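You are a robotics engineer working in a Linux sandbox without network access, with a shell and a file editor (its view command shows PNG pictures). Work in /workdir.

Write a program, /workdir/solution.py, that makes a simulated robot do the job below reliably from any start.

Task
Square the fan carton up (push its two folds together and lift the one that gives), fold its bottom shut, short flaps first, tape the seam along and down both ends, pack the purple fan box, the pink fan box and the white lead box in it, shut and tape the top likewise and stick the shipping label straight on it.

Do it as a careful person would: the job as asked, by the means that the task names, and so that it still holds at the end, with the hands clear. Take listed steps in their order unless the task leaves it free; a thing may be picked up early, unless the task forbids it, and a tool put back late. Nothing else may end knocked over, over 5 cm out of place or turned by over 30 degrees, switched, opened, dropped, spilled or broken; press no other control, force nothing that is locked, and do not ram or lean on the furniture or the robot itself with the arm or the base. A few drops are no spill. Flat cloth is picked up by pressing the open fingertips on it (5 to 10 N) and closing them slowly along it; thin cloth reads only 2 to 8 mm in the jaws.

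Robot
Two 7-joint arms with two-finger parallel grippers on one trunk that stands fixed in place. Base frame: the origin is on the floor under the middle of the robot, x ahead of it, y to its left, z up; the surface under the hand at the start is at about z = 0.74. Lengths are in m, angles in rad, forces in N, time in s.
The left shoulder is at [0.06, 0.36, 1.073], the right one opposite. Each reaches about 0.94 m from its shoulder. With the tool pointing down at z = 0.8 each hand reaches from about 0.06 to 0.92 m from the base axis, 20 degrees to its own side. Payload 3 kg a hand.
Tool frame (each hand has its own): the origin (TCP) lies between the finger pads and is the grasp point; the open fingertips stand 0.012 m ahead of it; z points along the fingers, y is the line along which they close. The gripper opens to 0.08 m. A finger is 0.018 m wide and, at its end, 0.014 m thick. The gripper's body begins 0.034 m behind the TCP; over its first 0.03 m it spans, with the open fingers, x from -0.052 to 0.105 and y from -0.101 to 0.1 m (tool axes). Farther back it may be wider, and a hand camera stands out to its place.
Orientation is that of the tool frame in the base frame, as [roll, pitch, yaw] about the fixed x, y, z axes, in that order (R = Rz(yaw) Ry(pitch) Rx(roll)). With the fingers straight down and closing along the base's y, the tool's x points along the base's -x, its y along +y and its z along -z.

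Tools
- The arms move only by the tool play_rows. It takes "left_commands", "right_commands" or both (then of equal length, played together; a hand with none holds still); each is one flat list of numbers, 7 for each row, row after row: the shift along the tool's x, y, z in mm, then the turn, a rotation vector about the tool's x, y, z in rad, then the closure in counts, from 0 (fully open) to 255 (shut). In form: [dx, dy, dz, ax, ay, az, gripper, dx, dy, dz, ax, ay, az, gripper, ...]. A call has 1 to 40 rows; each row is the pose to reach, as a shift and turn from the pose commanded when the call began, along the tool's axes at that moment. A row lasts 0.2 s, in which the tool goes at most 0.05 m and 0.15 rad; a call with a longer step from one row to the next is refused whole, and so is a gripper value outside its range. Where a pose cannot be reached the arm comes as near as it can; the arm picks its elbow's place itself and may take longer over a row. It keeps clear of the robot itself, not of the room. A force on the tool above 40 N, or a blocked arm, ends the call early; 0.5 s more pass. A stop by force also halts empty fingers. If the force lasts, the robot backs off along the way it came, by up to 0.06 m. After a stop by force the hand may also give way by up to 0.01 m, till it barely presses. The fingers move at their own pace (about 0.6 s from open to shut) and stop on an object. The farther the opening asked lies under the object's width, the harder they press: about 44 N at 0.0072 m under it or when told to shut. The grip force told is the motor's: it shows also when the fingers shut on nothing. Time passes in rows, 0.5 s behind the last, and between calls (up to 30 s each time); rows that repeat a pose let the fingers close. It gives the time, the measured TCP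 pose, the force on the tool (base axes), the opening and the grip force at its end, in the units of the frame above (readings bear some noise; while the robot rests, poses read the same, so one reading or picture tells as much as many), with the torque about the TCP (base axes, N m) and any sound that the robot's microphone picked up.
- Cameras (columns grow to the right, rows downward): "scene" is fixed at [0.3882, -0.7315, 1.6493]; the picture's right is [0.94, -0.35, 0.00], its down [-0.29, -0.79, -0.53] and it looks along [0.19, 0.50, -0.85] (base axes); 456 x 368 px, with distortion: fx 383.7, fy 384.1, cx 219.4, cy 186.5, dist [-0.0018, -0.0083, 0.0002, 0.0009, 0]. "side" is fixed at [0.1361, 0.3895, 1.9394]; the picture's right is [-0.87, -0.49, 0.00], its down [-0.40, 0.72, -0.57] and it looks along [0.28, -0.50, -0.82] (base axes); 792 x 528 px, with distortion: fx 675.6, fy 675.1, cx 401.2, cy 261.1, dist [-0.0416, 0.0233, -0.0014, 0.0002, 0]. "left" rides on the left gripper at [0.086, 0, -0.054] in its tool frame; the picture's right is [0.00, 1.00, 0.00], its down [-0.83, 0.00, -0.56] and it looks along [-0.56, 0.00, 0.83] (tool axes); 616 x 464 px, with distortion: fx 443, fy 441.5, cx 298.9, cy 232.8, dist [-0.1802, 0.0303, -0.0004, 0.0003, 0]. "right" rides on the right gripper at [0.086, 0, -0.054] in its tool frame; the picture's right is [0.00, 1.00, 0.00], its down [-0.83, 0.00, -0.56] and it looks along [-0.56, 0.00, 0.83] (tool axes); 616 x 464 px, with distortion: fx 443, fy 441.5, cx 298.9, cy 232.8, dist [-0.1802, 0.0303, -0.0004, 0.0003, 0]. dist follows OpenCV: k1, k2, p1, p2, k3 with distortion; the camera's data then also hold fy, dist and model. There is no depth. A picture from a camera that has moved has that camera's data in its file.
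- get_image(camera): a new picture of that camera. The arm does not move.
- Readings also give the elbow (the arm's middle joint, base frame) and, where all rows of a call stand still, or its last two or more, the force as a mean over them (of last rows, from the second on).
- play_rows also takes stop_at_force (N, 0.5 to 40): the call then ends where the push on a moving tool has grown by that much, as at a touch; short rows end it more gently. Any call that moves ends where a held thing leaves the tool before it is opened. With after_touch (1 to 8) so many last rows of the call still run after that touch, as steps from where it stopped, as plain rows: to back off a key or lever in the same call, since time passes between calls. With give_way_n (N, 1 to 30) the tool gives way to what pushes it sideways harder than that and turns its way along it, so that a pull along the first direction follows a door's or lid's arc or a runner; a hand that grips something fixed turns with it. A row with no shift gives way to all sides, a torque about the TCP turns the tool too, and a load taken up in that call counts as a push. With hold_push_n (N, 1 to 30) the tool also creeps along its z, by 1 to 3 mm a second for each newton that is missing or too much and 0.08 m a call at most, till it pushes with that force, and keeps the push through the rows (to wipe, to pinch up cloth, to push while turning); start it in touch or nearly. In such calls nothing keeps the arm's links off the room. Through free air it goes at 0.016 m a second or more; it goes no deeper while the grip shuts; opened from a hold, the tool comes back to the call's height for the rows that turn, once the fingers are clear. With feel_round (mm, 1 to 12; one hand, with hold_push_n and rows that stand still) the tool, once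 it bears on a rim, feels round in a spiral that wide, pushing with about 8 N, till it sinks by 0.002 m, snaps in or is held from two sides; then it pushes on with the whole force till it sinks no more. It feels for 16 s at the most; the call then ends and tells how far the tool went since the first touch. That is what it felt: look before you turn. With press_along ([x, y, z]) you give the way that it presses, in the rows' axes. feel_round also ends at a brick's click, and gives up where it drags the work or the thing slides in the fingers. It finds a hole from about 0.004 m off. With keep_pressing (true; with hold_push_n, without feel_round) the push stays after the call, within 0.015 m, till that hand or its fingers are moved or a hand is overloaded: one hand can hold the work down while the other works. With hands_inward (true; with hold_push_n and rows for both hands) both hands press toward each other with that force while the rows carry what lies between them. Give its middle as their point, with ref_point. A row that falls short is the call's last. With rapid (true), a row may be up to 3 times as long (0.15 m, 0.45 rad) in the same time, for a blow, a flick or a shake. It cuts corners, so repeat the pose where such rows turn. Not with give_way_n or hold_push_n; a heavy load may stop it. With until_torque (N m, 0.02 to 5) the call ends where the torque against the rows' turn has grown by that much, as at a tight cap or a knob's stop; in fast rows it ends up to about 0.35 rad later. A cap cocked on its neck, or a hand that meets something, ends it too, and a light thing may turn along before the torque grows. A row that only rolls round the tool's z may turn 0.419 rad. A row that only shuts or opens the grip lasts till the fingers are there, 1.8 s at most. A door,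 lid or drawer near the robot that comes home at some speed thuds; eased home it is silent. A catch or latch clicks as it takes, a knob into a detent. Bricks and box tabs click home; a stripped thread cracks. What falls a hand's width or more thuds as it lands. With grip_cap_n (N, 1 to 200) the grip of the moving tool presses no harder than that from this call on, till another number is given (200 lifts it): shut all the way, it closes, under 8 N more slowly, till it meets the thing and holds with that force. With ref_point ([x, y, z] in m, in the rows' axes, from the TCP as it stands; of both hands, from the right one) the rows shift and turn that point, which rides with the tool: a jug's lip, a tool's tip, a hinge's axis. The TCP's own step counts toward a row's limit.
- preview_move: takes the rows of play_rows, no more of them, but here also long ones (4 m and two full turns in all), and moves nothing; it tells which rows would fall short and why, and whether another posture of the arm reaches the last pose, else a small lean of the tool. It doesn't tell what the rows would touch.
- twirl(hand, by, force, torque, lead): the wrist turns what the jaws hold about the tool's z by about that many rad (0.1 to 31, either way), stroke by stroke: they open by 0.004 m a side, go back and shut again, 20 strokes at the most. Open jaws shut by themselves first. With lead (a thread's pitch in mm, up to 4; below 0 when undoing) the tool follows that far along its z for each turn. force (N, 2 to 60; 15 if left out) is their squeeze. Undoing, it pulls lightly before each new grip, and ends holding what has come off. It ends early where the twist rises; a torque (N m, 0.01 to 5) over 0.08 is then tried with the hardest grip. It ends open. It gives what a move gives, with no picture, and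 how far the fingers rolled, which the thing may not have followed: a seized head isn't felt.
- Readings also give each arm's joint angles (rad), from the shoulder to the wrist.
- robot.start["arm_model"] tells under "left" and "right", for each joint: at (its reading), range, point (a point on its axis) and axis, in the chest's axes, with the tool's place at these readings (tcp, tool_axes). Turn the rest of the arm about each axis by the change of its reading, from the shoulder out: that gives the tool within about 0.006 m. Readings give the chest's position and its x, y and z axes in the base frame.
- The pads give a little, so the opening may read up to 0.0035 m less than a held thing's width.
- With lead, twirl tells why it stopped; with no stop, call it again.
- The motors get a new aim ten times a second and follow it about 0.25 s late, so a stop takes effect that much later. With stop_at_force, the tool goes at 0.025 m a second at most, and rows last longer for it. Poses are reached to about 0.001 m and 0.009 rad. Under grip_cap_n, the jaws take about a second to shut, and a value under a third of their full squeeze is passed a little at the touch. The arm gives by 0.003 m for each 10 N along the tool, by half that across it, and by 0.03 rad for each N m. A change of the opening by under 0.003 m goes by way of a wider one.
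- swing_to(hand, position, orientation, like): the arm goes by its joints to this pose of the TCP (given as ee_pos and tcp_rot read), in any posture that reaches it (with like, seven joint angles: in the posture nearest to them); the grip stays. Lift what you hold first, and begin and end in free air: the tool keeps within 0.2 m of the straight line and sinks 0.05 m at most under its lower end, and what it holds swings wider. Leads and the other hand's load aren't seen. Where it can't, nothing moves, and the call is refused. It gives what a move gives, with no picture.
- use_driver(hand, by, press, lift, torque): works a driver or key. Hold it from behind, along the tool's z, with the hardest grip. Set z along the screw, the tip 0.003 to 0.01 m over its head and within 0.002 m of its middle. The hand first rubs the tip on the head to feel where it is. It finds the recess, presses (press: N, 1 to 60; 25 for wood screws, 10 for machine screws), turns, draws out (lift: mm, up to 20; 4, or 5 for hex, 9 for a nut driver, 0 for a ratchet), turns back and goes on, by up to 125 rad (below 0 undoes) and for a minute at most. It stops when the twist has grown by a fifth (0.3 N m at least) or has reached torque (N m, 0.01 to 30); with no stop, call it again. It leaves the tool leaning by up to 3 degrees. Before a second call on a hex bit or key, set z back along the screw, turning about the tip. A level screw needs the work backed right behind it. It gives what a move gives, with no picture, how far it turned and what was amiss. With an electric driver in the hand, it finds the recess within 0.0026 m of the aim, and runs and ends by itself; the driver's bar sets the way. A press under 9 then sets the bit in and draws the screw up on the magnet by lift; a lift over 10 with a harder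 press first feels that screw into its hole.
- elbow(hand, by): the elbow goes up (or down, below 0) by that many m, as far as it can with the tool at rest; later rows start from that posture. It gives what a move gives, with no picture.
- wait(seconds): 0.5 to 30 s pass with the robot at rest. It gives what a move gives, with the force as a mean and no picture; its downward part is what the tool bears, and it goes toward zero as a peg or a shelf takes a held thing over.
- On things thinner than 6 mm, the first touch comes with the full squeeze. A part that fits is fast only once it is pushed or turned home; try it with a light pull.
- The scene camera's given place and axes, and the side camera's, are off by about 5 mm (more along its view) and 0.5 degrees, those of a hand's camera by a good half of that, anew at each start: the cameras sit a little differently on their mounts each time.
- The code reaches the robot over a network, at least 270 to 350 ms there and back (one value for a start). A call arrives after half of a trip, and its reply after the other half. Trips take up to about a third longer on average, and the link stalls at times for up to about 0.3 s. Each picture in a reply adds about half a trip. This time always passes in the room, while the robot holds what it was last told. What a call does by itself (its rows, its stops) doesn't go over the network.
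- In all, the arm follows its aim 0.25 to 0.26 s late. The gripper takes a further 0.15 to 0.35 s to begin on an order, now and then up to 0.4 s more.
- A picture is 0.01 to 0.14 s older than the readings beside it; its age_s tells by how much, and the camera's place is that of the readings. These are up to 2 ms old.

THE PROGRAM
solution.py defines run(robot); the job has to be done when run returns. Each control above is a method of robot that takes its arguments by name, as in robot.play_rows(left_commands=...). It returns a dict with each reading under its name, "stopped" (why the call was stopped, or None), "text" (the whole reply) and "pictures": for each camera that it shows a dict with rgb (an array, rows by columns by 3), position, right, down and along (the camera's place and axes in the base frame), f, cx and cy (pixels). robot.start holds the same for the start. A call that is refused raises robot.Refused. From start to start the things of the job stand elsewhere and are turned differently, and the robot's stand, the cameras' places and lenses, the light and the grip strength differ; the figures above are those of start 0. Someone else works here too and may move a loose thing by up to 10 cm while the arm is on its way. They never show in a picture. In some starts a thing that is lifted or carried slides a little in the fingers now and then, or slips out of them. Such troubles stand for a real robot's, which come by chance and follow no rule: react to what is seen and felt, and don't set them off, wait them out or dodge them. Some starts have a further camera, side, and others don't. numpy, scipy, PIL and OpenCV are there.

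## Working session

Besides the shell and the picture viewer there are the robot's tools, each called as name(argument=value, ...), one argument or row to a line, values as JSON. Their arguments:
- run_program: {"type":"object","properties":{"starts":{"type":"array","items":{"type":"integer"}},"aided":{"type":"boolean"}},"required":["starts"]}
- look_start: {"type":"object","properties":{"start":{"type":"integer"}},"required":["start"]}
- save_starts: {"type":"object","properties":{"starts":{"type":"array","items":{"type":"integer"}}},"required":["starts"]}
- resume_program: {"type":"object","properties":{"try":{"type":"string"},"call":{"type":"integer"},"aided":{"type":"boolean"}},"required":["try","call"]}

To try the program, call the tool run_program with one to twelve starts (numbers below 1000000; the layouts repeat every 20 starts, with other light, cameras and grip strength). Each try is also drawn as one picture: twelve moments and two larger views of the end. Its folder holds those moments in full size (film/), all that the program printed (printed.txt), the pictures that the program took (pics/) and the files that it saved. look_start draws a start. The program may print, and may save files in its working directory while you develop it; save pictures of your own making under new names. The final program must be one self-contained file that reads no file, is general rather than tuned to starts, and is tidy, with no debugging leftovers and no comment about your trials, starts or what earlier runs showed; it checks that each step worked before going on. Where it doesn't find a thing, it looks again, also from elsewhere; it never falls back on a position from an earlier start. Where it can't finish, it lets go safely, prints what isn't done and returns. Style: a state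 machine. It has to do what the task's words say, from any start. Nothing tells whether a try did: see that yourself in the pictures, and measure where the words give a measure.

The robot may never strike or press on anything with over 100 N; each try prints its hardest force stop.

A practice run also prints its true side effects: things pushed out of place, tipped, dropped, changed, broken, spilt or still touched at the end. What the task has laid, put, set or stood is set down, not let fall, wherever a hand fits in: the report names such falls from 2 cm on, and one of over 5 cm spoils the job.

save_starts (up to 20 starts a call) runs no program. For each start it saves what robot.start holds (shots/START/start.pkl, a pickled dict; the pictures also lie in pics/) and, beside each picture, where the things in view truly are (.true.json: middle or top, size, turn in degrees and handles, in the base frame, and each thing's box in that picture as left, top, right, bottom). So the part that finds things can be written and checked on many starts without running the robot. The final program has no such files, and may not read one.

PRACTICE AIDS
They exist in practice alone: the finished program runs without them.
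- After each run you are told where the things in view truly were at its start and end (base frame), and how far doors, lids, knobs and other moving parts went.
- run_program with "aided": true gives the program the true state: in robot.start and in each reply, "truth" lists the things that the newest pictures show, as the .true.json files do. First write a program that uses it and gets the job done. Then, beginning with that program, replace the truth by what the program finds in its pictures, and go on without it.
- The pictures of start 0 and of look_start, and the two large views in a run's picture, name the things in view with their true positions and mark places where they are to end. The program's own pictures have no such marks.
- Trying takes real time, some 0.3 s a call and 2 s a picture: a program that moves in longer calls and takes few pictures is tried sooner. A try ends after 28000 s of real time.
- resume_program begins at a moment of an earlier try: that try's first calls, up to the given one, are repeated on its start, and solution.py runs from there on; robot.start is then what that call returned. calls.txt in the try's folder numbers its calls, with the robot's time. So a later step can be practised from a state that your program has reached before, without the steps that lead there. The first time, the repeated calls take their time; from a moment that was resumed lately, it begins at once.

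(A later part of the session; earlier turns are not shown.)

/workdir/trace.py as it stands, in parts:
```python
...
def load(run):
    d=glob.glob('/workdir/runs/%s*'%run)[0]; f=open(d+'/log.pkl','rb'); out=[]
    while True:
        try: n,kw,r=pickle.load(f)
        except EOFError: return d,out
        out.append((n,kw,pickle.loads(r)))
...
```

```bash
cd /workdir && cat fake.py fakejob.py dev.py; ls runs | tail -30
```

```text
"""offline kinematic check:  python3 fake.py [layouts]"""
import pickle,sys,json,os,warnings; warnings.simplefilter('ignore')
for f in ('core.py','things.py','sight.py','eyes.py','job.py','layouts.py'): exec(open('/workdir/'+f).read())
np.set_printoptions(precision=2,suppress=True,linewidth=170)
def off_segment(point, start, end):
    """Distance of a point from each of many line segments."""
    run = end - start
    share = np.clip(((point - start) * run).sum(-1) / (run * run).sum(-1), 0, 1)
    return norm(start + share[..., None] * run - point, axis=-1)


def boxpts(x,y,z,n=(2,5,3)): return np.array([[a,b,c] for a in np.linspace(*x,n[0]) for b in np.linspace(*y,n[1]) for c in np.linspace(*z,n[2])])/1000
HANDP=np.vstack([boxpts((-20,20),(-102,102),(-35,-100),(2,9,3)),boxpts((-52,-28),(-15,15),(-44,-85),(2,2,2)),np.array([[x,y,z] for x,z in((93,-48),(110,-70),(93,-84),(76,-62),(55,-80)) for y in(-13,13)])/1000])
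GUNP=np.array([[-107+55*cos(a),60+55*sin(a),z] for a in range(0,360,30) for z in(-27,27)]+[[13*cos(a),13*sin(a),z] for a in range(0,360,90) for z in(-27,27)]+[[-297,33,0],[-240,33,0]])/1000
def spheres(arm,q,gap,gun):
    p,R,P,A=arm.chain(q[None]); p,R,P,A=p[0],R[0],P[0],A[0]
    f=np.array([[x,s*(gap/2+t),z] for x in(-.009,.009) for s in(-1,1) for t,z in((.014,.012),(.026,-.025))])
    H=np.vstack([HANDP,f]+([(inv(GUN_GRIP)@np.c_[GUNP,np.ones(len(GUNP))].T).T[:,:3]] if gun else []))@R.T+p
    d=A[4]*np.sign(A[4]@(P[3]-P[4]))
    m=np.sign(-P[0][1]); y=A[5]*m
    S=[(P[0]+A[1]*s,.072) for s in(-.07,.07)]+[(P[0]-Z*s,.065) for s in(.1,.2)]+[(P[0]+(P[2]-P[0])*s,.06) for s in(.5,.75,1)]+[(P[3]+A[3]*s,.058) for s in(-.055,.055)]
    S+=[(P[4]+d*s+y*o,r) for s,o,r in((.38,0,.06),(.3,0,.06),(.23,0,.06),(.19,.04,.045),(.14,.07,.035),(.07,.085,.035),(0,.08,.042))]+[(P[4],.053)]
    S+=[(p-R[:,2]*s,r) for s,r in((.14,.046),(.2,.05),(.245,.045))]+[(p+R@[.045,.045,-.128],.03)]
    L=[x for x,_ in S]; r=[x for _,x in S]
    return np.vstack([L,H]),np.r_[r,np.zeros(len(H))],len(L)
NM='sh sh col col up up up el el f38 f30 f23 f19 f14 f7 f0 wr l7 l7 l7 knob h'.split()
def boxdist(P,c,yaw,size):
    d=np.abs((P-c)@axes(Z,heading(yaw)))-np.array(size)/2
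    return norm(np.maximum(d,0),axis=1)+np.minimum(d.max(1),0)
class Fake:
    class Refused(Exception): pass
    def __init__(s,n):
        s.start=pickle.load(open('/workdir/shots/%d/start.pkl'%n,'rb')); s.T=T=layout(n); s.arms={h:Arm(s.start,h) for h in HANDS}
        s.q={h:np.array(s.start[h+'_joint angles']) for h in HANDS}; s.gap={h:.08 for h in HANDS}; s.cmd={h:s.fk(h) for h in HANDS}
        s.obs={k:(np.array(t['centre']),t['yaw'],t['size']) for k,t in T.items() if isinstance(t,dict) and 'size' in t and 'centre' in t and k not in('fan carton','leaflet','shipping label') and t['size'][2]<0.2}
        e=T['edge']; s.obs['table']=(np.array([e+.4,0,.715]),0,(.8,2,.05)); s.obs['wall']=(np.array([.5,T['red tape gun']['centre'][1]-.20-.5,1]),0,(3,1,3))
        s.obs['leaflet']=None
        s.gun=False; s.reset(); s.time=0; s.job=None; s.skip=set()
    def reset(s): s.w={}
    def note(s,k,v,what):
        if v<s.w.get(k,(9,))[0]:
            f=sys._getframe(1)
            while f and not isinstance(f.f_locals.get('self'),(Job,Eyes)): f=f.f_back
            s.w[k]=(v,what+('@%s%d'%(f.f_code.co_name[:3],f.f_lineno) if f else ''))
    def fk(s,h): p,R,_,_=s.arms[h].chain(s.q[h][None]); return pose(p[0],R[0])
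    def check(s,hands,tag=''):
        S={h:spheres(s.arms[h],s.q[h],s.gap[h],s.gun and h=='right') for h in HANDS}
        for h in hands:
            a=s.arms[h]; m=np.minimum(s.q[h]-a.low,a.high-s.q[h]); s.note(h[0]+'J',m.min(),'j%d'%(m.argmin()+1)+tag)
            P,r,nl=S[h]; P,r,nl=P[4:],r[4:],nl-4
            for k,o in s.obs.items():
                if k in s.skip or (k=='red tape gun' and s.gun): continue
                d=(off_segment(P*[1,0,1],np.array([s.T['leaf'],0,.74]),np.array([s.T['leaf']+.097,0,1.005])) if o is None else boxdist(P,*o))-r
                if k=='red tape gun':
                    Q=(P-o[0])@axes(Z,heading(o[1]))-[.035,.009,0]
                    d=np.minimum(np.maximum(norm(Q[:,:2],axis=1)-.055,Q[:,2]-.027),np.minimum(boxdist(Q,np.array([-.125,-.027,0]),0,(.131,.022,.03)),boxdist(Q,np.array([.06,-.052,0]),0,(.12,.044,.056))))-r
                if k=='table': d=d[:nl+len(HANDP)]
                i=d.argmin(); s.note(h[0]+'C',d[i],k.split()[0]+(':link%d'%i if i<nl else ':h%d'%(i-nl))+tag)
            c=getattr(s.job,'carton',None)
            if c is not None:
                top=c.rim+(FLAP if getattr(s,'open',True) else .01); n=len(P) if tag or getattr(s,'transit',0) else nl-4
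                d=boxdist(P[:n],c.middle+Z*top/2,c.direction,(.247,.207,top))-r[:n]; s.note(h[0]+'C',d.min(),'carton:%d'%d.argmin()+tag)
        if s.gun:
            a=s.arms['right']; _,_,P,A=a.chain(s.q['right'][None]); tip=(s.fk('right')@[.115,0,0,1])[:3]
            s.note('rC',min(off_segment(tip,a.shoulder,a.shoulder-Z*.33),off_segment(tip,a.shoulder,P[0,2]),off_segment(tip,a.shoulder-.085*A[0,1],a.shoulder+.085*A[0,1]))-.085,'handle'+tag)
            B=a.balls(P,A)[0][8:13]; s.note('rC',(norm(B[:,:3]-tip,axis=1)-B[:,3]).min()-.015,'handle/fore'+tag)
        nl=S['left'][2]
        for h,o in (HANDS,HANDS[::-1]):
            P,r,_=S[h]; d=norm(P[:,None]-S[o][0][:nl],axis=2)-r[:,None]-S[o][1][:nl]; i,j=np.unravel_index(d.argmin(),d.shape); s.note('AA',d.min(),'%s:%s/%s'%(h[0],NM[min(i,21)],NM[j])+tag)
            T=s.fk(o); Q=(P-T[:3,3])@T[:3,:3]
            for nm,c,z in (('body',(0,0,-.0675),(.04,.204,.065)),('back',(-.04,0,-.065),(.024,.03,.041)),('cam',(.093,0,-.066),(.034,.026,.036)),('fing',(0,0,-.012),(.018,s.gap[o]+.04,.047))):
                d=boxdist(Q,np.array(c),0,z)-r; s.note('HH',d.min(),'%s%d/%s'%(h[0],d.argmin(),nm)+tag)
    def reply(s,stopped=None,text=''):
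        r={'stopped':stopped,'text':text,'t':s.time}
        for h in HANDS:
            T=s.cmd[h]; r.update({h+'_ee_pos':T[:3,3],h+'_tcp_rot':Rotation.from_matrix(T[:3,:3]).as_euler('xyz'),h+'_force':[0,0,0],h+'_moment':[0,0,0],h+'_finger_gap':s.gap[h],h+'_joint angles':s.q[h]})
        return r
    def play_rows(s,stop_at_force=None,**kw):
        rows={h:np.reshape(kw[h+'_commands'],(-1,7)) for h in HANDS if h+'_commands' in kw}; base=dict(s.cmd); n=len(next(iter(rows.values())))
        if stop_at_force: n=(n+1)//2
        for k in range(n):
            for h,R in rows.items():
                s.cmd[h]=base[h]@pose(R[k,:3]/1000,Rotation.from_rotvec(R[k,3:6]).as_matrix()); s.gap[h]=.08*(1-R[k,6]/255)
                q,e,_,_=s.arms[h].solve(s.q[h][None],s.cmd[h],4); s.q[h]=q[0]; s.note(h[0]+'E',-e[0],str(s.cmd[h][:3,3]))
            if k%2==0 or k==n-1: s.check(rows)
        s.time+=n*.2+.9
        if os.environ.get('Q') in rows: print('        q',s.q[os.environ['Q']],s.cmd[os.environ['Q']][:3,3])
        return s.reply(*(('touch','as much as was asked') if stop_at_force else ()))
    def wait(s,seconds): s.time+=seconds; return s.reply()
    def swing_to(s,hand,position,orientation,like):
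        q0=s.q[hand]; s.cmd[hand]=pose(position,Rotation.from_euler('xyz',orientation).as_matrix())
        for t in np.linspace(0,1,9): s.q[hand]=q0+(np.array(like)-q0)*t; s.check([hand],'~')
        if os.environ.get('V'): print('      swing',hand,np.array(like))
        s.time+=4; return s.reply()
    def report(s):
        o=[]
        for k,lim in(('lE',-.002),('rE',-.002),('lJ',.08),('rJ',.08),('lC',.008),('rC',.008),('AA',.022),('HH',.01),('CC',.01)):
            if k in s.w and s.w[k][0]<lim: o.append('%s %.3f %s'%(k,*s.w[k]))
        s.reset(); return '; '.join(o)
def layout(n):
    T=things(n); x=json.load(open('/workdir/extra.json')).get(str(n),{}) if os.path.exists('/workdir/extra.json') else {}
    for k,v in x.items(): T.setdefault(k,v)
    if 'fan carton' not in T: T['fan carton']=dict(centre=[.55,-.25,.742],yaw=-90)
    c=np.array(T['fan carton']['centre']); u=heading(T['fan carton']['yaw'])
    if 'red tape gun' not in T: T['red tape gun']=dict(centre=list(c+u*.43+Z*.027),yaw=0,size=[.31,.128,.058])
    if 'label feeder' not in T: L=T['shipping label']; T['label feeder']=dict(centre=list(np.array(L['centre'])+.026*heading(L['yaw']+90)-Z*.038),yaw=L['yaw'],size=[.12,.118,.075])
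    if 'edge' not in T: T['edge']=T['red scrap tray']['centre'][0]-.29 if 'red scrap tray' in T else T['leaflet']['centre'][0]-.527 if 'leaflet' in T else T['label feeder']['centre'][0]-.34
    T['leaf']=T['leaflet']['centre'][0]-.097 if 'leaflet' in T else T['edge']+.42
    return T
exec(open('/workdir/fakejob.py').read())
def require(*a): pass
NAMES=dict(purple='purple fan box',pink='pink fan box',white='white lead box',label='shipping label')
def truth_place(T,name):
    if name=='gun': g=T['red tape gun']; return np.array([*(np.array(g['centre'])+.035*heading(g['yaw'])+.009*heading(g['yaw']+90))[:2],g['yaw']])
    if name=='flat': c=T['fan carton']; return np.array([*(np.array(c['centre'])+.1*heading(c['yaw']))[:2],c['yaw']])
    t=T[NAMES[name]]; return np.array([*t['centre'][:2],180+wrap(t['yaw']+90-180,180)])
Eyes.shoot=lambda s,*h:[None]
def _spot(s,name,*a):
    if sys._getframe(1).f_code.co_name=='check_standing': return False
    if name not in s.places: s.places[name]=truth_place(s.robot.T,name)
    return True
Eyes.spot=_spot; Eyes.unmoved=lambda *a:True
Eyes.handle_widths=lambda s:np.ones(3); Eyes.inside=lambda *a:True; Eyes.label_on=lambda *a:0; Job.rips=lambda s:9
class _P: tape_on=lambda s,p,q:np.ones(len(p),bool)
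def _shoot(s,*h): s.latest=[_P()]; return s.latest
Eyes.shoot=_shoot
Shape.find=lambda s,p,g,*a:(np.array(g)*([1,1,1,1]+[0]*(len(g)-4)),1)
seam_of=lambda p,c:c
_prep=Hands.prepare
def prep(s,*a,**k):
    r=s.robot; r.transit=1
    if 'clear_of' in k: r.open=False
    try: _prep(s,*a,**k)
    finally: r.transit=0
    if os.environ.get('V'): print('   ',sys._getframe(1).f_code.co_name,list(k),r.report())
Hands.prepare=prep
Hands.bear=lambda s,*a,**k:0.0
def _feel(s,along,up,lean): s.hands.move(right=s.gun_pose(along,up,lean)); return np.sign(along)*(OUTER_LENGTH+ROLLER)
Job.feel_wall=_feel
_take,_put=Job.take_gun,Job.put_gun
def take(s): r=s.hands.robot; r.skip={'red tape gun'}; _take(s); r.gun=True; r.skip=set()
def put(s,place):
    r=s.hands.robot; r.skip={'red tape gun'}; _put(s,place); r.gun=False; r.skip=set(); r.obs['red tape gun']=(np.array([*place[:2],.769])-.035*heading(place[2])-.009*heading(place[2]+90),*r.obs['red tape gun'][1:])
Job.take_gun,Job.put_gun=take,put
if os.environ.get('P'):
    _plan=Hands.plan
    def plan(s,*a,**k):
        r=_plan(s,*a,**k); f=sys._getframe(1)
        while not isinstance(f.f_locals.get('self'),Job): f=f.f_back
        print('      plan',f.f_code.co_name,f.f_lineno,{h:(v[1],round(v[2],2)) for h,v in r.items()}); return r
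    Hands.plan=plan
def swept(f):
    def g(s,goal,*a):
        if s.carton.rim==goal.rim:
            o=s.footprints(); d=min(s.carton.towards(goal,t).room(o) for t in np.linspace(0,1,15)); s.hands.robot.note('CC',d,'sweep')
        return f(s,goal,*a)
    return g
Job.carry_carton=swept(Job.carry_carton); Job.carry_clamped=swept(Job.carry_clamped)
def one(n):
    global table_edge
    r=Fake(n); j=r.job=Job(r); table_edge=lambda p:r.T['edge']-.006; out='%2d'%n; st=j.survey; info=''; r.open=True
    if os.environ.get('TOP'):
        j.survey(); r.reset(); j.to_pack=[]; j.to_do=j.to_do[-2:]; [r.obs.pop(NAMES[b]) for b in BOXES]; j.carton=j.station(RIM_UPRIGHT); j.find_carton(j.carton); st=j.square; r.reset()
    if os.environ.get('FLIP'):
        j.survey(); j.carton=j.station(RIM_UPRIGHT); j.hands.park('left'); r.reset(); r.open=False; r.skip={'red tape gun'}; o=out
        for dx,dy,da in((0,0,0),(-.04,-.06,-15)):
            j.eyes.places['handle']=j.eyes.gun_home+(dx-.13,dy,da)
            try: j.topple_gun(); j.flip_gun()
            except Trouble as e: o+=' TROUBLE %s'%e
            o+=' | '+r.report()
        return o
    while st:
        ph=st.__name__; r.skip=set()
        if ph=='pack': ph=j.to_pack[0]; r.obs.pop(NAMES[ph]); r.open=True
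        if ph=='label': r.skip={'label feeder'}
        if ph=='stand_up': r.job=None
        try: st=st()
        except Trouble as e: out+='\n     %s TROUBLE %s'%(ph,e); break
        r.job=j
        p='%.2f,%.2f,%d'%tuple(j.carton.place[:3]) if j.carton else ''
        if ph=='start_tape': info+=' L%d'%j.end_lean; continue_=0
        if p not in info[-32:]: info+=' %s:%s'%(ph[:3],p)
        w=r.report()
        if w: out+='\n     %s: %s'%(ph,w)
        if ph==os.environ.get('END') or (os.environ.get('TOP') and ph=='stand_up' and 0): break
    return out[:2]+info+' t=%.0f'%r.time+out[2:]
if __name__=='__main__':
    from multiprocessing import Pool
    if len(sys.argv)==2: print(one(int(sys.argv[1]))); sys.exit()
    with Pool(2) as p:
        for o in p.imap(one,[int(a) for a in sys.argv[1:]] or range(20)): print(o)

_run=run
def run(robot):
    import pickle, builtins, sys, linecache, traceback
    np.set_printoptions(precision=4, suppress=True, linewidth=160)
    class Proxy:
        def __init__(s):
            s.Refused=robot.Refused; s.old=[]; s.f=open('log.pkl','wb'); s.n=0; s.truth={}
            if REPLAY:
                with open('/workdir/runs/%s/log.pkl'%REPLAY[0],'rb') as f:
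                    for i in range(REPLAY[1]+1): s.old.append(pickle.load(f))
                s.start=pickle.loads(s.old[0][2])
            else:
                s.start=robot.start
                if 'arm_model' not in s.start: s.start=dict(s.start,arm_model=pickle.load(open('/workdir/shots/6/start.pkl','rb'))['arm_model'])
            s.keep('start',{},s.start)
        def keep(s,name,kw,r):
            f=sys._getframe(2); where=[]
            while f:
                if type(f.f_locals.get('self')).__name__ not in('Hands','Arm') and f.f_code.co_name not in('run','<module>','attempt','att','wrapped','g') and f.f_globals is globals(): where.append((f.f_code.co_name,f.f_lineno))
                f=f.f_back
            if isinstance(r,dict):
                for t in r.get('truth',[]): s.truth[t['name']]=t
            pickle.dump((name,dict(kw,where=where),pickle.dumps(r)),s.f); s.f.flush()
        def __getattr__(s,name):
            def call(**kw):
                s.n+=1
                if s.n<len(s.old):
                    nm,k,r=s.old[s.n]; r=pickle.loads(r)
                    if nm!=name: raise SystemExit('replay diverged at %d: %s was %s'%(s.n,name,nm))
                    for a in kw:
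                        if a.endswith('commands') and (a not in k or len(k[a])!=len(kw[a]) or np.abs(np.array(k[a])-kw[a]).max()>0.05): _print('replay differs at',s.n)
                else:
                    try: r=getattr(robot,name)(**kw)
                    except robot.Refused as e: r=str(e)
                s.keep(name,kw,r)
                if isinstance(r,str): raise robot.Refused(r)
                return r
            return call
    _print=builtins.print
    px=Proxy()
    def quiet(*a,**k):
        if px.n>=len(px.old): _print('#%d'%px.n,*a,**k)
    globals()['print']=quiet
    _find=Shape.find; notes=open('finds.pkl','wb')
    def find(s,pictures,guess,*a,**k):
        r=_find(s,pictures,guess,*a,**k); f=sys._getframe(1)
        pickle.dump((px.n,f.f_code.co_name,f.f_locals.get('name','carton'),np.array(guess),r,dict(px.truth)),notes); notes.flush()
        return r
    Shape.find=find
    if LENIENT:
        def lenient(ok,why):
            if not ok: print('WARN',why)
        globals()['require']=lenient
    def watch(name,forced):
        f=getattr(Eyes,name)
        def g(*a):
            r=f(*a); print('  ',name,r)
            return forced if name in FORCED else r
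        setattr(Eyes,name,g)
    watch('gun_attitude',0); watch('taped',True); watch('inside',True); watch('label_on',0)
    _hp=handle_pivot
    def hp(*a): r=_hp(*a); print('   pivot %.1f'%r); return r
    globals()['handle_pivot']=hp
    _att=attempt
    def att(action):
        def wrapped():
            try: return action()
            except Exception as e:
                if not isinstance(e,(Trouble,robot.Refused)): print(traceback.format_exc()[-600:])
                raise
        wrapped.__name__=action.__name__
        return _att(wrapped)
    globals()['attempt']=att
    def quiet(*a,**k):
        if len(a)==1 and hasattr(Job,str(a[0])): open('states.txt','a').write('%d %s\n'%(px.n,a[0]))
        else: _print('#%d'%px.n,*a,**k)
    globals()['print']=quiet
    if EXPERIMENT: return experiment(px)
    try: _run(px)
    except (Trouble,robot.Refused) as e:
        print('ABORT',e)
        try: px.get_image(camera='side')
        except robot.Refused: pass
055_start206
055_start208
055_start212
055_start213
055_start214
055_start215
055_start217
056_start12
056_start14
056_start17
056_start6
056_start9
057_start301
057_start304
057_start306
057_start307
057_start309
057_start310
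057_start311
057_start314
057_start316
057_start317
057_start318
057_start319
058_start215
058_start301
058_start304
058_start309
058_start317
058_start318
```

```bash
cd /workdir && cat trace.py; export OMP_NUM_THREADS=1 OPENBLAS_NUM_THREADS=1; ls runs/058*317*; timeout 120 python3 trace.py 058_317 55 100
```

```text
"""trace.py RUN [from to] [q]"""
import sys,glob,pickle,re,numpy as np
def load(run):
    d=glob.glob('/workdir/runs/%s*'%run)[0]; f=open(d+'/log.pkl','rb'); out=[]
    while True:
        try: n,kw,r=pickle.load(f)
        except EOFError: return d,out
        out.append((n,kw,pickle.loads(r)))
if __name__=='__main__':
    d,L=load(sys.argv[1]); src=open(d+'/solution.py').read().split('\n'); a=[int(x) for x in sys.argv[2:] if x.lstrip('-').isdigit()]; a=(a+[0,10**6][len(a):]); T={}; last=''
    if a[0]<0: a[0]+=len(L)
    for i,(n,kw,r) in enumerate(L):
        if isinstance(r,dict):
            for t in r.get('truth',[]): T[t['name']]=t
        if not a[0]<=i<=a[1] or n=='start': continue
        w=kw.get('where',[]); line=src[w[0][1]-1].strip().replace('hands.','').replace('self.','')[:34] if w else ''
        if isinstance(r,str): print(i,n,line,'REFUSED',r); continue
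        if n=='get_image':
            if 'p' in sys.argv[2:]: print(i,'pic',kw['camera'])
            continue
        o='%d %s%s|'%(i,'' if n=='play_rows' else n[:5]+' ',line)
        for h in('left','right'):
            if h+'_commands' in kw or kw.get('hand')==h or np.linalg.norm(r[h+'_force'])>2.5:
                o+=' %s F%s g%.0f'%(h[0].upper(),','.join('%.0f'%x for x in r[h+'_force']),r[h+'_finger_gap']*1000)
                if 'x' in sys.argv[2:]: o+=' '+','.join('%.0f'%(x*1000) for x in r[h+'_ee_pos'])
                if 'q' in sys.argv[2:]: o+=' q'+','.join('%.1f'%x for x in r[h+'_joint angles'])
                if 'm' in sys.argv[2:]: o+=' M'+','.join('%.2f'%x for x in r[h+'_moment'])
        s=' '.join(''.join(w[0] for w in k.split()[2:])+'=%.0f'%t['now'] for k,t in sorted(T.items()) if abs(t.get('now',0))>2.5 and 'back wall' not in k and 'right wall' not in k)
        if 'fan carton' in T: c=T['fan carton']; s+=' c%s/%d/%d'%(','.join('%.0f'%(x*1000) for x in c['centre']),c['yaw'],c['tilt'])
        if s!=last: o+=' | '+s; last=s
        ex=[l for l in r['text'].split('\n') if not l.startswith(('t:','left_','right_','chest','left joints','right joints','stops so far','head'))]
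        print(o,' '.join('TOUCH' if 'as much as was asked' in l else '!!'+l[:170] for l in ex))
calls.txt
film
film.png
finds.pkl
log.pkl
pics
printed.txt
solution.py
states.txtTraceback (most recent call last):
  File "/workdir/trace.py", line 10, in <module>
    d,L=load(sys.argv[1]); src=open(d+'/solution.py').read().split('\n'); a=[int(x) for x in sys.argv[2:] if x.lstrip('-').isdigit()]; a=(a+[0,10**6][len(a):]); T={}; last=''
        ~~~~^^^^^^^^^^^^^
  File "/workdir/trace.py", line 4, in load
    d=glob.glob('/workdir/runs/%s*'%run)[0]; f=open(d+'/log.pkl','rb'); out=[]
      ~~~~~~~~~~~~~~~~~~~~~~~~~~~~~~~~~~^^^
IndexError: list index out of range
```

```bash
cd /workdir && export OMP_NUM_THREADS=1 OPENBLAS_NUM_THREADS=1; timeout 120 python3 trace.py 058_start317 50 100 x; cat runs/058_start317/printed.txt | head -30
```

```text
50 shift(left=Z * 0.04, right=Z * 0.0| L F-0,1,1 g40 690,-34,1070 R F-1,-1,-0 g40 544,-261,1070 | lw=89 c621,-41,891/-172/90 
51 prepare(**{hand: [p] for hand, p i| L F0,-0,-1 g40 460,303,1125 R F-1,-1,1 g40 480,-461,1173 
52 swing prepare(**{hand: [p] for hand, p i| R F-0,-0,0 g40 484,-452,1174 
53 swing prepare(**{hand: [p] for hand, p i| L F-0,-0,-1 g40 472,286,1123 
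54 prepare(**{hand: [p] for hand, p i| L F0,0,1 g40 497,29,1372 R F0,-0,-1 g40 555,-321,1368 
57 prepare(left=[shifted(poke[0], Z *| L F-0,-0,1 g0 473,286,1122 R F-0,0,-0 g80 484,-452,1175 
58 swing prepare(left=[shifted(poke[0], Z *| R F-0,-0,-1 g80 530,-453,1179 
59 swing prepare(left=[shifted(poke[0], Z *| L F0,-0,1 g0 608,187,1240 
60 prepare(left=[shifted(poke[0], Z *| L F0,-1,1 g0 464,-68,1068 R F0,0,1 g80 724,-150,1072 
61 move(right=anchor, speed=0.1)| R F-0,0,-0 g80 738,-149,1022 
62 grip(right=0)| R F0,0,1 g3 738,-148,1023 | lbf=13 lw=88 c622,-42,892/-171/90 
63 move(left=poke[0])| L F-1,-0,-0 g0 470,-127,987 
64 move(left=poke, speed=0.05)| L F2,0,9 g0 532,-117,962 R F1,-0,3 g3 738,-148,1024 | ftf=3 lbf=13 lw=89 rbf=78 c625,-39,893/-172/90 
65 grip(right=WIDE_OPEN)| L F1,-0,8 g0 531,-117,962 R F-0,1,-1 g80 738,-148,1023 | ftf=3 lw=88 rbf=79 c624,-39,893/-172/90 
66 move(right=rake, speed=0.07)| R F4,-0,7 g80 648,-158,946 | ftf=3 lbf=96 lw=88 rbf=95 c626,-39,891/-172/90 
67 move(left=drawn_back, right=leant,| L F0,-0,0 g0 484,-74,1097 R F0,-2,10 g80 649,-162,952 | bbf=-16 lbf=93 lw=88 rbf=92 c626,-38,891/-172/90 
68 prepare(left=poke, later=[*lifted,| L F1,-1,-0 g0 623,210,1239 R F1,-2,11 g80 649,-162,952 
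69 swing prepare(left=poke, later=[*lifted,| L F-0,-0,-1 g0 476,173,1167 R F1,-2,9 g80 649,-162,951 
70 prepare(left=poke, later=[*lifted,| L F0,1,-0 g0 528,-16,1109 R F1,-0,8 g80 649,-162,951 | bbf=-17 lbf=94 lw=88 rbf=93 c626,-38,891/-172/90 
71 move(left=poke[1], speed=0.12)| L F0,0,1 g0 531,-14,1020 R F-0,0,10 g80 649,-162,951 
72 move(left=poke[1:], speed=0.06)| L F0,2,4 g0 545,-112,962 R F-1,-1,8 g80 649,-161,950 | bbf=-12 btf=4 fbf=87 lbf=94 lw=88 rbf=93 c627,-48,891/-172/90 
73 move(right=[drawn_out, shifted(dra| L F-1,1,5 g0 544,-113,961 R F1,1,-0 g80 652,-192,1081 | bbf=-6 btf=5 fbf=88 lbf=90 lw=89 rbf=90 c627,-50,891/-173/90 
74 prepare(right=rake, clear_of=[*lif| L F-1,2,4 g0 544,-113,961 R F1,-0,-0 g80 464,-353,1201 
75 swing prepare(right=rake, clear_of=[*lif| L F-1,0,4 g0 544,-113,961 R F1,1,1 g80 464,-462,1174 | bbf=-6 btf=4 fbf=88 lbf=90 lw=89 rbf=90 c627,-50,891/-173/90 
76 prepare(right=rake, clear_of=[*lif| L F-1,1,5 g0 544,-113,961 R F1,0,1 g80 745,-240,1082 | bbf=-6 btf=4 fbf=88 lbf=90 lw=89 rbf=90 c627,-49,891/-173/90 
77 move(right=rake[1], speed=0.15)| L F-0,-1,4 g0 545,-113,961 R F0,-1,-1 g80 747,-242,1032 | bbf=-6 btf=4 fbf=88 lbf=90 lw=89 rbf=90 c627,-50,891/-173/90 
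78 move(right=rake[1:], speed=0.07)| L F1,0,4 g0 545,-113,960 R F2,-4,2 g80 734,-130,998 | bbf=28 btf=4 fbf=88 ftf=6 lbf=90 lw=89 rbf=90 c610,-19,891/-163/90 !!stopped in row 16 (right hand): the force on the tool passed its limit at 41 N (the readings are from after the stop); the commanded pose is now the measured one
79 grip(**{hand: min(gap(hand) + 0.01| L F1,1,2 g16 546,-112,961 R F1,1,2 g80 733,-129,1002 | bbf=22 btf=4 fbf=88 ftf=5 lbf=90 lw=88 rbf=90 c609,-16,891/-161/90 
80 retreat(*free)| L F-0,-1,0 g16 543,-92,994 R F-1,-0,-0 g80 734,-128,1039 | bbf=18 btf=4 fbf=56 lbf=89 lw=89 rbf=87 c610,-20,891/-161/90 
81 retreat(*free)| L F-0,-0,0 g16 542,-93,1070 R F0,-1,0 g80 734,-128,1072 | bbf=17 btf=4 fbf=50 lbf=89 lw=89 rbf=87 c610,-20,891/-161/90 
82 retreat(*free)| L F1,-0,1 g16 475,175,1165 R F-0,-2,1 g80 467,-478,1173 
83 prepare(**{hand: [p] for hand, p i| L F0,1,0 g16 476,175,1165 R F0,-1,-0 g80 468,-478,1173 
84 swing prepare(**{hand: [p] for hand, p i| R F0,-1,0 g80 484,-452,1173 
85 swing prepare(**{hand: [p] for hand, p i| L F-0,0,-0 g16 471,286,1124 
86 prepare(**{hand: [p] for hand, p i| L F-1,1,-0 g16 499,32,1371 R F0,-0,0 g80 554,-316,1368 
89 go_home('right')| R F-1,0,-0 g80 481,-450,1172 
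90 prepare(left=poke, later=[*lifted,| L F0,-0,0 g0 474,281,1122 
91 swing prepare(left=poke, later=[*lifted,| L F0,1,-0 g0 499,179,1167 
92 prepare(left=poke, later=[*lifted,| L F0,0,0 g0 518,-19,1111 
93 move(left=poke[1], speed=0.12)| L F-1,0,1 g0 518,-19,1018 
94 move(left=poke[1:], speed=0.06)| L F-2,0,5 g0 549,-110,959 | bbf=17 btf=3 fbf=90 lbf=90 lw=89 rbf=90 c611,-23,891/-161/90 
95 prepare(right=rake, clear_of=[*lif| L F-1,0,3 g0 549,-110,959 R F-1,0,-1 g80 481,-451,1173 
96 swing prepare(right=rake, clear_of=[*lif| L F-1,2,4 g0 549,-110,959 R F-1,1,-1 g80 474,-462,1174 
97 prepare(right=rake, clear_of=[*lif| L F1,0,3 g0 549,-110,960 R F-0,-0,-0 g80 761,-195,1078 
98 move(right=rake[1], speed=0.15)| L F-0,0,3 g0 549,-110,959 R F0,-0,0 g80 762,-193,1029 
99 move(right=rake[1:], speed=0.07)| L F1,-0,4 g0 549,-110,959 R F-1,2,3 g79 729,-83,958 | bbf=88 btf=3 fbf=90 lbf=90 lw=88 rbf=90 c610,-22,891/-160/90 
100 shift(right=-Z * 0.002, speed=0.02| L F2,-0,3 g0 549,-110,959 R F-1,0,6 g79 729,-83,957 | bbf=90 btf=3 fbf=90 lbf=90 lw=88 rbf=90 c610,-22,891/-160/90 
#78   fold_long failed: a move was cut short: stopped in row 16 (right hand): the force on the tool passed its limit at 41 N (the readings are from after the stop); the commanded pose is now the measured one
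#101   fold_long failed: a move was cut short: out of reach
#124   fold_long failed: a move was cut short: out of reach
#147   fold_long failed: a move was cut short: out of reach
#170   fold_long failed: a move was cut short: out of reach
#193   fold_long failed: a move was cut short: out of reach
#216   fold_long failed: a move was cut short: out of reach
#239   fold_long failed: a move was cut short: out of reach
#254 Not done: shut and tape the bottom; pack the purple box; pack the pink box; pack the white box; shut and tape the top; stick the label on.
```

```bash
cd /workdir && export OMP_NUM_THREADS=1 OPENBLAS_NUM_THREADS=1; timeout 120 python3 trace.py 058_start317 99 104 x q; python3 - <<'E'
from trace import load
d,L=load('058_start317')
print(L[101][2]['text'])
E
timeout 300 python3 fake.py 17 18
```

```text
99 move(right=rake[1:], speed=0.07)| L F1,-0,4 g0 549,-110,959 q0.5,0.4,0.3,2.0,0.9,0.2,-1.3 R F-1,2,3 g79 729,-83,958 q0.0,0.7,0.5,1.4,-0.4,1.2,0.2 | bbf=88 btf=3 fbf=90 lbf=90 lw=88 rbf=90 c610,-22,891/-160/90 
100 shift(right=-Z * 0.002, speed=0.02| L F2,-0,3 g0 549,-110,959 q0.5,0.4,0.3,2.0,0.9,0.2,-1.4 R F-1,0,6 g79 729,-83,957 q0.0,0.7,0.5,1.4,-0.4,1.2,0.2 | bbf=90 btf=3 fbf=90 lbf=90 lw=88 rbf=90 c610,-22,891/-160/90 
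101 move(left=lifted)| L F-0,1,0 g0 561,-121,988 q0.7,0.4,0.1,2.0,0.6,0.2,-0.9 R F-1,0,8 g80 729,-83,958 q0.0,0.7,0.5,1.4,-0.4,1.2,0.2 | bbf=89 btf=3 fbf=88 lbf=90 lw=88 rbf=90 c611,-22,892/-160/90 !!left hand out of reach, approached as far as the arm can: row 4 (row 4: the arm would meet the other arm; short by 0.012 m and 0.157 rad)
102 grip(**{hand: min(gap(hand) + 0.01| L F0,0,-0 g16 561,-121,988 q0.7,0.4,0.1,2.0,0.6,0.2,-0.9 R F-1,-0,7 g80 729,-83,958 q0.0,0.7,0.5,1.4,-0.4,1.2,0.2 
103 retreat(*free)| L F1,0,1 g16 553,-106,1022 q0.7,0.3,0.1,2.1,0.6,0.3,-0.8 R F-0,0,1 g80 729,-86,995 q0.0,0.7,0.5,1.3,-0.3,1.2,0.2 | bbf=59 btf=3 fbf=58 lbf=89 lw=89 rbf=89 c610,-21,891/-161/90 
104 retreat(*free)| L F0,-0,0 g16 554,-104,1070 q0.7,0.2,0.0,2.0,0.5,0.4,-0.7 R F1,-1,-1 g80 731,-85,1065 q0.1,0.7,0.5,1.2,-0.3,1.4,0.2 | bbf=50 btf=3 fbf=53 lbf=89 lw=89 rbf=89 c610,-21,891/-161/90 
t: 255.5
left_ee_pos: [0.5614, -0.1209, 0.9881]
left_tcp_rot: [-3.131, 0.616, 2.075]
left_force: [-0.5, 0.6, 0.2]
left_moment: [-0.02, 0.03, 0.01]
left_finger_gap: 0.0
left_grasp_force: 24.1
left_joint angles: [0.695, 0.361, 0.105, 2.004, 0.635, 0.23, -0.867]
left_elbow: [0.1994, 0.2313, 1.3385]
left hand out of reach, approached as far as the arm can: row 4 (row 4: the arm would meet the other arm; short by 0.012 m and 0.157 rad)
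right_ee_pos: [0.7291, -0.0829, 0.9579]
right_tcp_rot: [3.14, -0.024, -2.779]
right_force: [-1.3, 0.5, 7.7]
right_moment: [-0.02, -0.05, -0.04]
right_finger_gap: 0.0795
right_grasp_force: 0.0
right_joint angles: [0.03, 0.74, 0.504, 1.356, -0.36, 1.162, 0.211]
right_elbow: [0.3254, -0.3105, 1.256]
left joints allow a turn about the tool's z of: [0.0, -1.745]
chest position: [-0.0001, -0.0001, 1.0729]
chest axes: [[1.0, 0.0, 0.0002], [0.0, 1.0, 0.0], [-0.0002, 0.0, 1.0]]
stops so far: 1, the hardest at 41 N
17 sta:0.63,-0.25,221 squ:0.64,-0.14,188 L-66 tur:0.63,-0.15,180 whi:0.63,-0.21,180 squ:0.64,-0.14,188 L-66 t=1074
     stand_up: lC 0.006 white:h78@pla241
     fold_long: AA 0.017 l:l7/f7@fol379
     return_gun: rC 0.006 leaflet:h104@put421
     turn_over: lC 0.006 purple:h54@car649
     fold_short: lJ 0.061 j5@fol344
     return_gun: rC 0.006 leaflet:h104@put421
18 sta:0.57,-0.24,221 squ:0.57,-0.16,196 L-66 tur:0.57,-0.22,180 squ:0.57,-0.14,197 L-66 t=1042
     stand_up: lC 0.005 white:h76@pla241
```

```bash
cd /workdir && cat eyes.py; cat fake_all.txt | head -70
```

```text
# For each thing: the middle of the search, from the table's edge; and how far that reaches and sweeps.
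WHERE_TO_LOOK = {'flat': ((0.18, -0.28, -90), (0.15, 0.3), 40), 'gun': ((0.25, -0.58, 0), (0.2, 0.3), 60),
                 'label': ((0.32, 0.08, 180), (0.15, 0.3), 60), **dict.fromkeys(BOXES, ((0.18, 0.12, 180), (0.2, 0.4), 90))}


class Eyes:
    """Finds things with the hands' cameras, and remembers where they were last seen."""

    def __init__(self, robot, hands):
        self.robot, self.hands = robot, hands
        self.grey, self.places, self.latest = {}, {}, []
        self.edge = self.gun_home = None    # the x of the table's edge; where the gun was first seen
        self.mounts = {hand: Mount() for hand in HANDS}

    def shoot(self, *hands):
        pictures = []
        for hand in hands:
            data = self.robot.get_image(camera=hand)['pictures'][hand]
            if hand not in self.grey:
                self.grey[hand] = table_tone(data['rgb'])
            picture = Picture(data, self.mounts[hand], self.grey[hand], self.hands.gap(hand))
            if len(picture.mount.views) < 7:
                picture.mount.learn(picture)
            pictures.append(picture)
        self.latest = pictures
        return pictures

    def look(self, **poses):
        self.hands.prepare(**{hand: [p] for hand, p in poses.items()})
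        return self.shoot(*poses)

    def lookout(self, hand, target, side, height, tilt):
        """A pose for looking at a point from about this bearing, drawn in towards the shoulder as far as need be."""
        offset = heading(side) * height * np.tan(np.radians(tilt))
        reach = (target + offset - self.hands.arms[hand].shoulder) * [1, 1, 0]
        offset -= reach * max(0, 1 - 0.46 / norm(reach))
        return watching(target, unit(offset), height, np.degrees(np.arctan2(norm(offset), height)))

    def spot(self, name, pictures, guess, reach, sweep, least=0.62):
        """Tells whether the pictures show the thing round the guess, and notes its place."""
        place, sureness = SHAPES[name].find(pictures, guess, reach, sweep)
        if sureness > max(least, 0.78 * (name == 'white')):
            self.places[name] = place
            return True
        return False

    def survey(self):
        """Find the table's edge and everything that the job needs."""
        self.places.clear()
        for ahead, aside, height in ((0.53, 0, 0.72), (0.62, 0.07, 0.62), (0.46, -0.07, 0.66)):
            pictures = self.look(left=watching(np.array([ahead, aside + 0.14, TABLE]), -X, height, 10),
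                                 right=watching(np.array([ahead, aside - 0.42, TABLE]), -X, height, 10))
            aslant = self.look(left=watching(np.array([ahead + 0.03, 0.10, TABLE]), heading(100), 0.55, 22),
                               right=watching(np.array([ahead + 0.05, -0.32, TABLE]), heading(265), 0.55, 20))
            self.edge = self.edge or table_edge(pictures)
            for views, (name, ((x, y, direction), reach, sweep)) in product((pictures, aslant), WHERE_TO_LOOK.items()):
                if self.edge and name not in self.places:
                    self.spot(name, views, (self.edge + x, y, direction), reach, sweep)
            if len(self.places) == len(WHERE_TO_LOOK):
                self.gun_home = self.places['gun'] if self.gun_home is None else self.gun_home
                return
        raise Trouble('not found: %s' % ', '.join(set(WHERE_TO_LOOK) - set(self.places)))

    def search(self, hand, last, name):
        """Look round a place for a thing, from one side after another, but not from near the wall beyond the gun."""
        for side in (180, 130, 230):
            view = self.lookout(hand, lying(last)[:3, 3], side, 0.62, 14)
            pictures = self.look(**{hand: shifted(view, Y * max(0, self.gun_home[1] - 0.04 - view[1, 3]))})
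            if self.spot(name, pictures, last, 0.28, 180 if name == 'gun' else 90):
                return
        raise Trouble('not found: %s' % name)

    def gun_attitude(self):
        """Find the gun by its handle, and tell how it lies. Only the roll tells the handle's ends apart."""
        def tape(place, start, end):
            return self.latest[0].share('tape', placed(np.linspace(start, end, 24) + X * HANDLE_TO_ROLL, lying(place)))

        self.search('right', self.places['gun'], 'handle')
        self.search('right', self.places['handle'], 'handle')      # with all of the gun in view
        ends = self.places['handle'], self.places['handle'] + Z * 180
        handle = self.places['handle'] = max(ends, key=lambda end: tape(end, (0, -0.085, 0.05), (0, 0.03, 0.05)))
        if self.spot('gun', self.latest, handle, 0.16, 180):
            roll = lying(self.places['gun'])
            if sum(self.latest[0].share(paint, placed(disc(radius, 0.053), roll)) for paint, radius in (('red', 0.025), ('tape', 0.047))) > 1.15:
                return 'upright'
        self.places['gun'] = handle
        return 'on edge' if tape(handle, (-0.03, 0, 0.07), (0.03, 0, 0.07)) > 0.4 else 'overturned'

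    def unmoved(self, name, pictures):
        last = self.places[name]
        place, seen = SHAPES[name].fit(pictures, last, (0.012, 0.008, 0.005))
        return seen > 0.45 and alike(place, last, 0.008, 3)

    def views(self, carton, height, hands=HANDS):
        """Sets of pictures of the standing carton, each from other sides."""
        for turn, up in ((0, height), (20, 0.52), (-20, 0.52)):
            sides = {'left': 125 + turn, 'right': 265 + turn}
            yield self.look(**{hand: self.lookout(hand, carton.point(0, 0, 0), sides[hand], up, 29) for hand in hands})

    def carton(self, guess, *states):
        """The standing carton, measured near where it should be, and which of these states its flaps are in; or None."""
        for pictures in self.views(guess, 0.42 if states == (SHUT,) else 0.48):
            fits = [(*Shape.carton(guess.rim, flaps is SHUT).find(pictures, [*guess.place, *flaps], 0.12, 30), flaps) for flaps in states]
            place, sureness, flaps = max(fits, key=lambda fit: fit[1])
            if sureness > 0.62:
                return Carton(*place[:4], guess.rim), flaps
        return None, None

    def seam(self, guess):
        """The carton, measured by its seam, while the left hand holds it shut."""
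        for pictures in self.views(guess, 0.42, ['right']):
            place, sureness = Shape.carton(guess.rim, True).find(pictures, guess.place, 0.05, 15)
            found = sureness > 0.5 and seam_of(pictures[0], Carton(*place, guess.rim))
            if found:
                return found
        raise Trouble('the flaps are not shut')

    def handle_widths(self):
        """How wide the gun's handle looks in the right hand, at a few places along it."""
        picture, = self.shoot('right')
        grid = np.dstack(np.broadcast_arrays(np.linspace(0.058, 0.075, 9)[:, None], np.arange(-0.018, 0.018, 0.0001), -0.015))
        return (picture.sample(picture.likeness('red'), placed(grid, self.hands.measured('right'))) > 0.5).sum(1)

    def taped(self, carton):
        """Tells whether tape runs along the seam in the latest pictures, and down both ends."""
        seam = carton.point(np.linspace(-0.115, 0.115, 24)[:, None], 0, LID)
        found = [np.any([picture.tape_on(seam, carton.side) for picture in self.latest], axis=0)]
        self.hands.park('left')
        for sign, beyond, height in ((1, 0.12, 0.5), (-1, 0.075, 0.38)):
            wall = carton.point(sign * OUTER_LENGTH, 0, LID - np.linspace(0.010, 0.034, 7)[:, None])
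            offset, height = sign * carton.end * beyond + carton.side * 0.14, TABLE + height - wall[3, 2]
            view = watching(wall[3], unit(offset), height, np.degrees(np.arctan2(norm(offset), height)))
            picture, = self.look(right=turned(view, Y, 12 * sign, placed(LENS, view)))
            found.append(picture.tape_on(wall, carton.side))
        return min(map(np.mean, found)) > 0.8

    def inside(self, carton, name, end):
        """Tells whether the latest pictures show this box in the carton, at its far end (-1), middle (0) or near end (1)."""
        length, width, height = BOXES[name]
        top = [carton.point(end * (LENGTH - width) / 2 + along * width, across * length, height - WALL)
               for along in np.linspace(-0.4, 0.4, 9) for across in np.linspace(-0.45, 0.45, 19)]
        return min(picture.share('card', top) for picture in self.latest) < 0.75

    def label_on(self, carton, across):
        """How far askew the label is on the shut carton in the latest pictures; or None if it is not there."""
        height = carton.rim + LID
        shape = Shape.rigid('white', block(LABEL_LENGTH, LABEL_WIDTH, height + 0.0001, height))
        place, sureness = shape.find(self.latest, (*carton.point(0, across, 0)[:2], carton.direction), 0.05, 30)
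        return place[2] - carton.direction if sureness > 0.62 else None
 0 sta:0.52,-0.35,221 squ:0.54,-0.25,196 L-54 tur:0.48,-0.32,180 squ:0.53,-0.26,197 L-54 t=1016
     check_standing: rC 0.004 carton:93@loo25
 1 sta:0.38,-0.17,221 squ:0.43,-0.06,234 L-66 tur:0.41,-0.12,180 squ:0.37,-0.04,242 L-66 fac:0.41,-0.12,180 t=1109
     fold_short: AA 0.018 l:h/knob@fol359
     fold_long: AA 0.020 l:wr/f7@fol391
     turn_over: rC -0.013 leaflet:link15@car585
     square: rJ 0.035 j4@car306
     fold_short: lJ 0.032 j4@fol351; AA 0.018 l:h/knob@fol359
     start_tape: rC 0.002 leaflet:link15@sta506
     face_feeder: lJ 0.073 j2@car593
 2 sta:0.53,-0.24,221 squ:0.54,-0.17,200 L-60 tur:0.53,-0.23,180 squ:0.54,-0.14,202 L-66 fac:0.53,-0.14,180 t=1073
 3 sta:0.46,-0.36,221 squ:0.51,-0.31,202 L-66 tur:0.46,-0.36,180 squ:0.46,-0.29,205 L-66 fac:0.46,-0.21,180 t=1108
     stand_up: lJ 0.060 j5@pla258
     check_standing: rC 0.002 carton:47@loo25
     fold_short: AA 0.018 l:h/knob@fol359
     white: rC 0.003 label:h18@pac673
     fold_short: lC 0.006 label:h53@fol360; AA 0.018 l:h/knob@fol359
 4 sta:0.43,-0.24,221 squ:0.48,-0.13,214 L-54 tur:0.46,-0.16,180 squ:0.39,-0.04,239 L-66 fac:0.46,-0.12,180 t=1056
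     fold_short: AA 0.018 l:h/knob@fol359
     face_feeder: CC 0.005 sweep@fac708
 5 sta:0.43,-0.25,221 squ:0.48,-0.18,219 L-66 tur:0.46,-0.22,180 squ:0.40,-0.13,229 L-66 fac:0.46,-0.18,180 t=1057
     fold_short: AA 0.018 l:h/knob@fol359
     square: rJ 0.074 j4@car306
     fold_short: AA 0.018 l:h/knob@fol359
     fold_long: lJ 0.050 j7@fol382; AA 0.018 l:wr/f7@fol391
 6 sta:0.52,-0.16,221 squ:0.54,-0.14,202 L-66 tur:0.48,-0.15,180 squ:0.53,-0.14,204 L-66 t=1005
 7 sta:0.43,-0.15,221 squ:0.48,-0.10,214 L-54 tur:0.46,-0.12,180 squ:0.43,-0.05,224 L-60 fac:0.46,-0.12,180 t=1054
 8 sta:0.43,-0.18,221 squ:0.48,-0.11,214 L-54 tur:0.46,-0.18,180 squ:0.43,-0.05,225 L-54 fac:0.46,-0.12,180 t=1079
     label: AA 0.018 l:h/wr@lab760
 9 sta:0.52,-0.31,221 squ:0.54,-0.21,198 L-60 tur:0.47,-0.27,180 squ:0.52,-0.22,202 L-54 t=1034
     check_standing: rC 0.007 carton:93@loo25
10 sta:0.52,-0.20,221 squ:0.54,-0.14,202 L-66 tur:0.48,-0.17,180 squ:0.53,-0.14,204 L-66 t=1010
     white: rC 0.002 label:h24@pac673
11 sta:0.52,-0.18,221 squ:0.54,-0.14,202 L-66 tur:0.50,-0.17,180 squ:0.54,-0.14,202 L-66 t=1007
     label: AA 0.016 r:f23/wr@lab761
12 sta:0.48,-0.29,221 squ:0.53,-0.22,200 L-54 tur:0.46,-0.25,180 squ:0.45,-0.11,228 L-66 fac:0.46,-0.18,180 t=1055
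     check_standing: rC 0.007 carton:93@loo25
     square: rJ 0.065 j4@car306
     fold_short: AA 0.018 l:h/knob@fol359
13 sta:0.48,-0.32,221 squ:0.53,-0.24,198 L-54 tur:0.46,-0.27,180 squ:0.44,-0.13,226 L-66 fac:0.46,-0.22,180 t=1062
     check_standing: rC 0.006 carton:93@loo25
     square: rJ 0.065 j4@car306
     fold_short: AA 0.018 l:h/knob@fol359
     fold_long: lJ 0.061 j7@fol382; AA 0.021 l:wr/f7@fol391
14 sta:0.38,-0.25,221 squ:0.43,-0.18,221 L-66 tur:0.41,-0.22,180 squ:0.34,-0.09,239 L-66 fac:0.41,-0.18,180 t=1064
     fold_short: AA 0.018 l:h/knob@fol359
     square: rJ 0.035 j4@car306
     fold_short: lJ 0.079 j4@fol351; AA 0.018 l:h/knob@fol359
     face_feeder: CC 0.005 sweep@fac708
15 sta:0.48,-0.25,221 squ:0.53,-0.16,202 L-60 tur:0.46,-0.24,180 squ:0.48,-0.13,214 L-54 fac:0.46,-0.16,180 t=1068
     stand_up: rC 0.002 red:h33@pla258
     square: rJ 0.068 j4@car306
16 sta:0.54,-0.22,221 squ:0.55,-0.14,200 L-66 tur:0.54,-0.19,180 squ:0.55,-0.14,200 L-66 t=1010
17 sta:0.63,-0.25,221 squ:0.64,-0.14,188 L-66 tur:0.63,-0.15,180 whi:0.63,-0.21,180 squ:0.64,-0.14,188 L-66 t=1069
     stand_up: lJ 0.056 j4@pla258
     fold_long: AA 0.018 l:l7/f7@fol392
     return_gun: rC 0.006 leaflet:h104@put434
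     turn_over: lC 0.006 purple:h54@car593
     fold_short: lJ 0.061 j5@fol357
     return_gun: rC 0.006 leaflet:h104@put434
18 sta:0.57,-0.24,221 squ:0.57,-0.16,196 L-66 tur:0.57,-0.22,180 squ:0.57,-0.14,197 L-66 t=1015
     stand_up: lC 0.006 white:h76@pla258
19 sta:0.38,-0.24,221 squ:0.43,-0.17,223 L-66 tur:0.41,-0.22,180 squ:0.35,-0.08,239 L-66 fac:0.41,-0.17,180 t=1088
     stand_up: rJ 0.015 j2@pla258
     fold_short: AA 0.018 l:h/knob@fol359
     square: rJ 0.035 j4@car306
     fold_short: AA 0.018 l:h/knob@fol359
```

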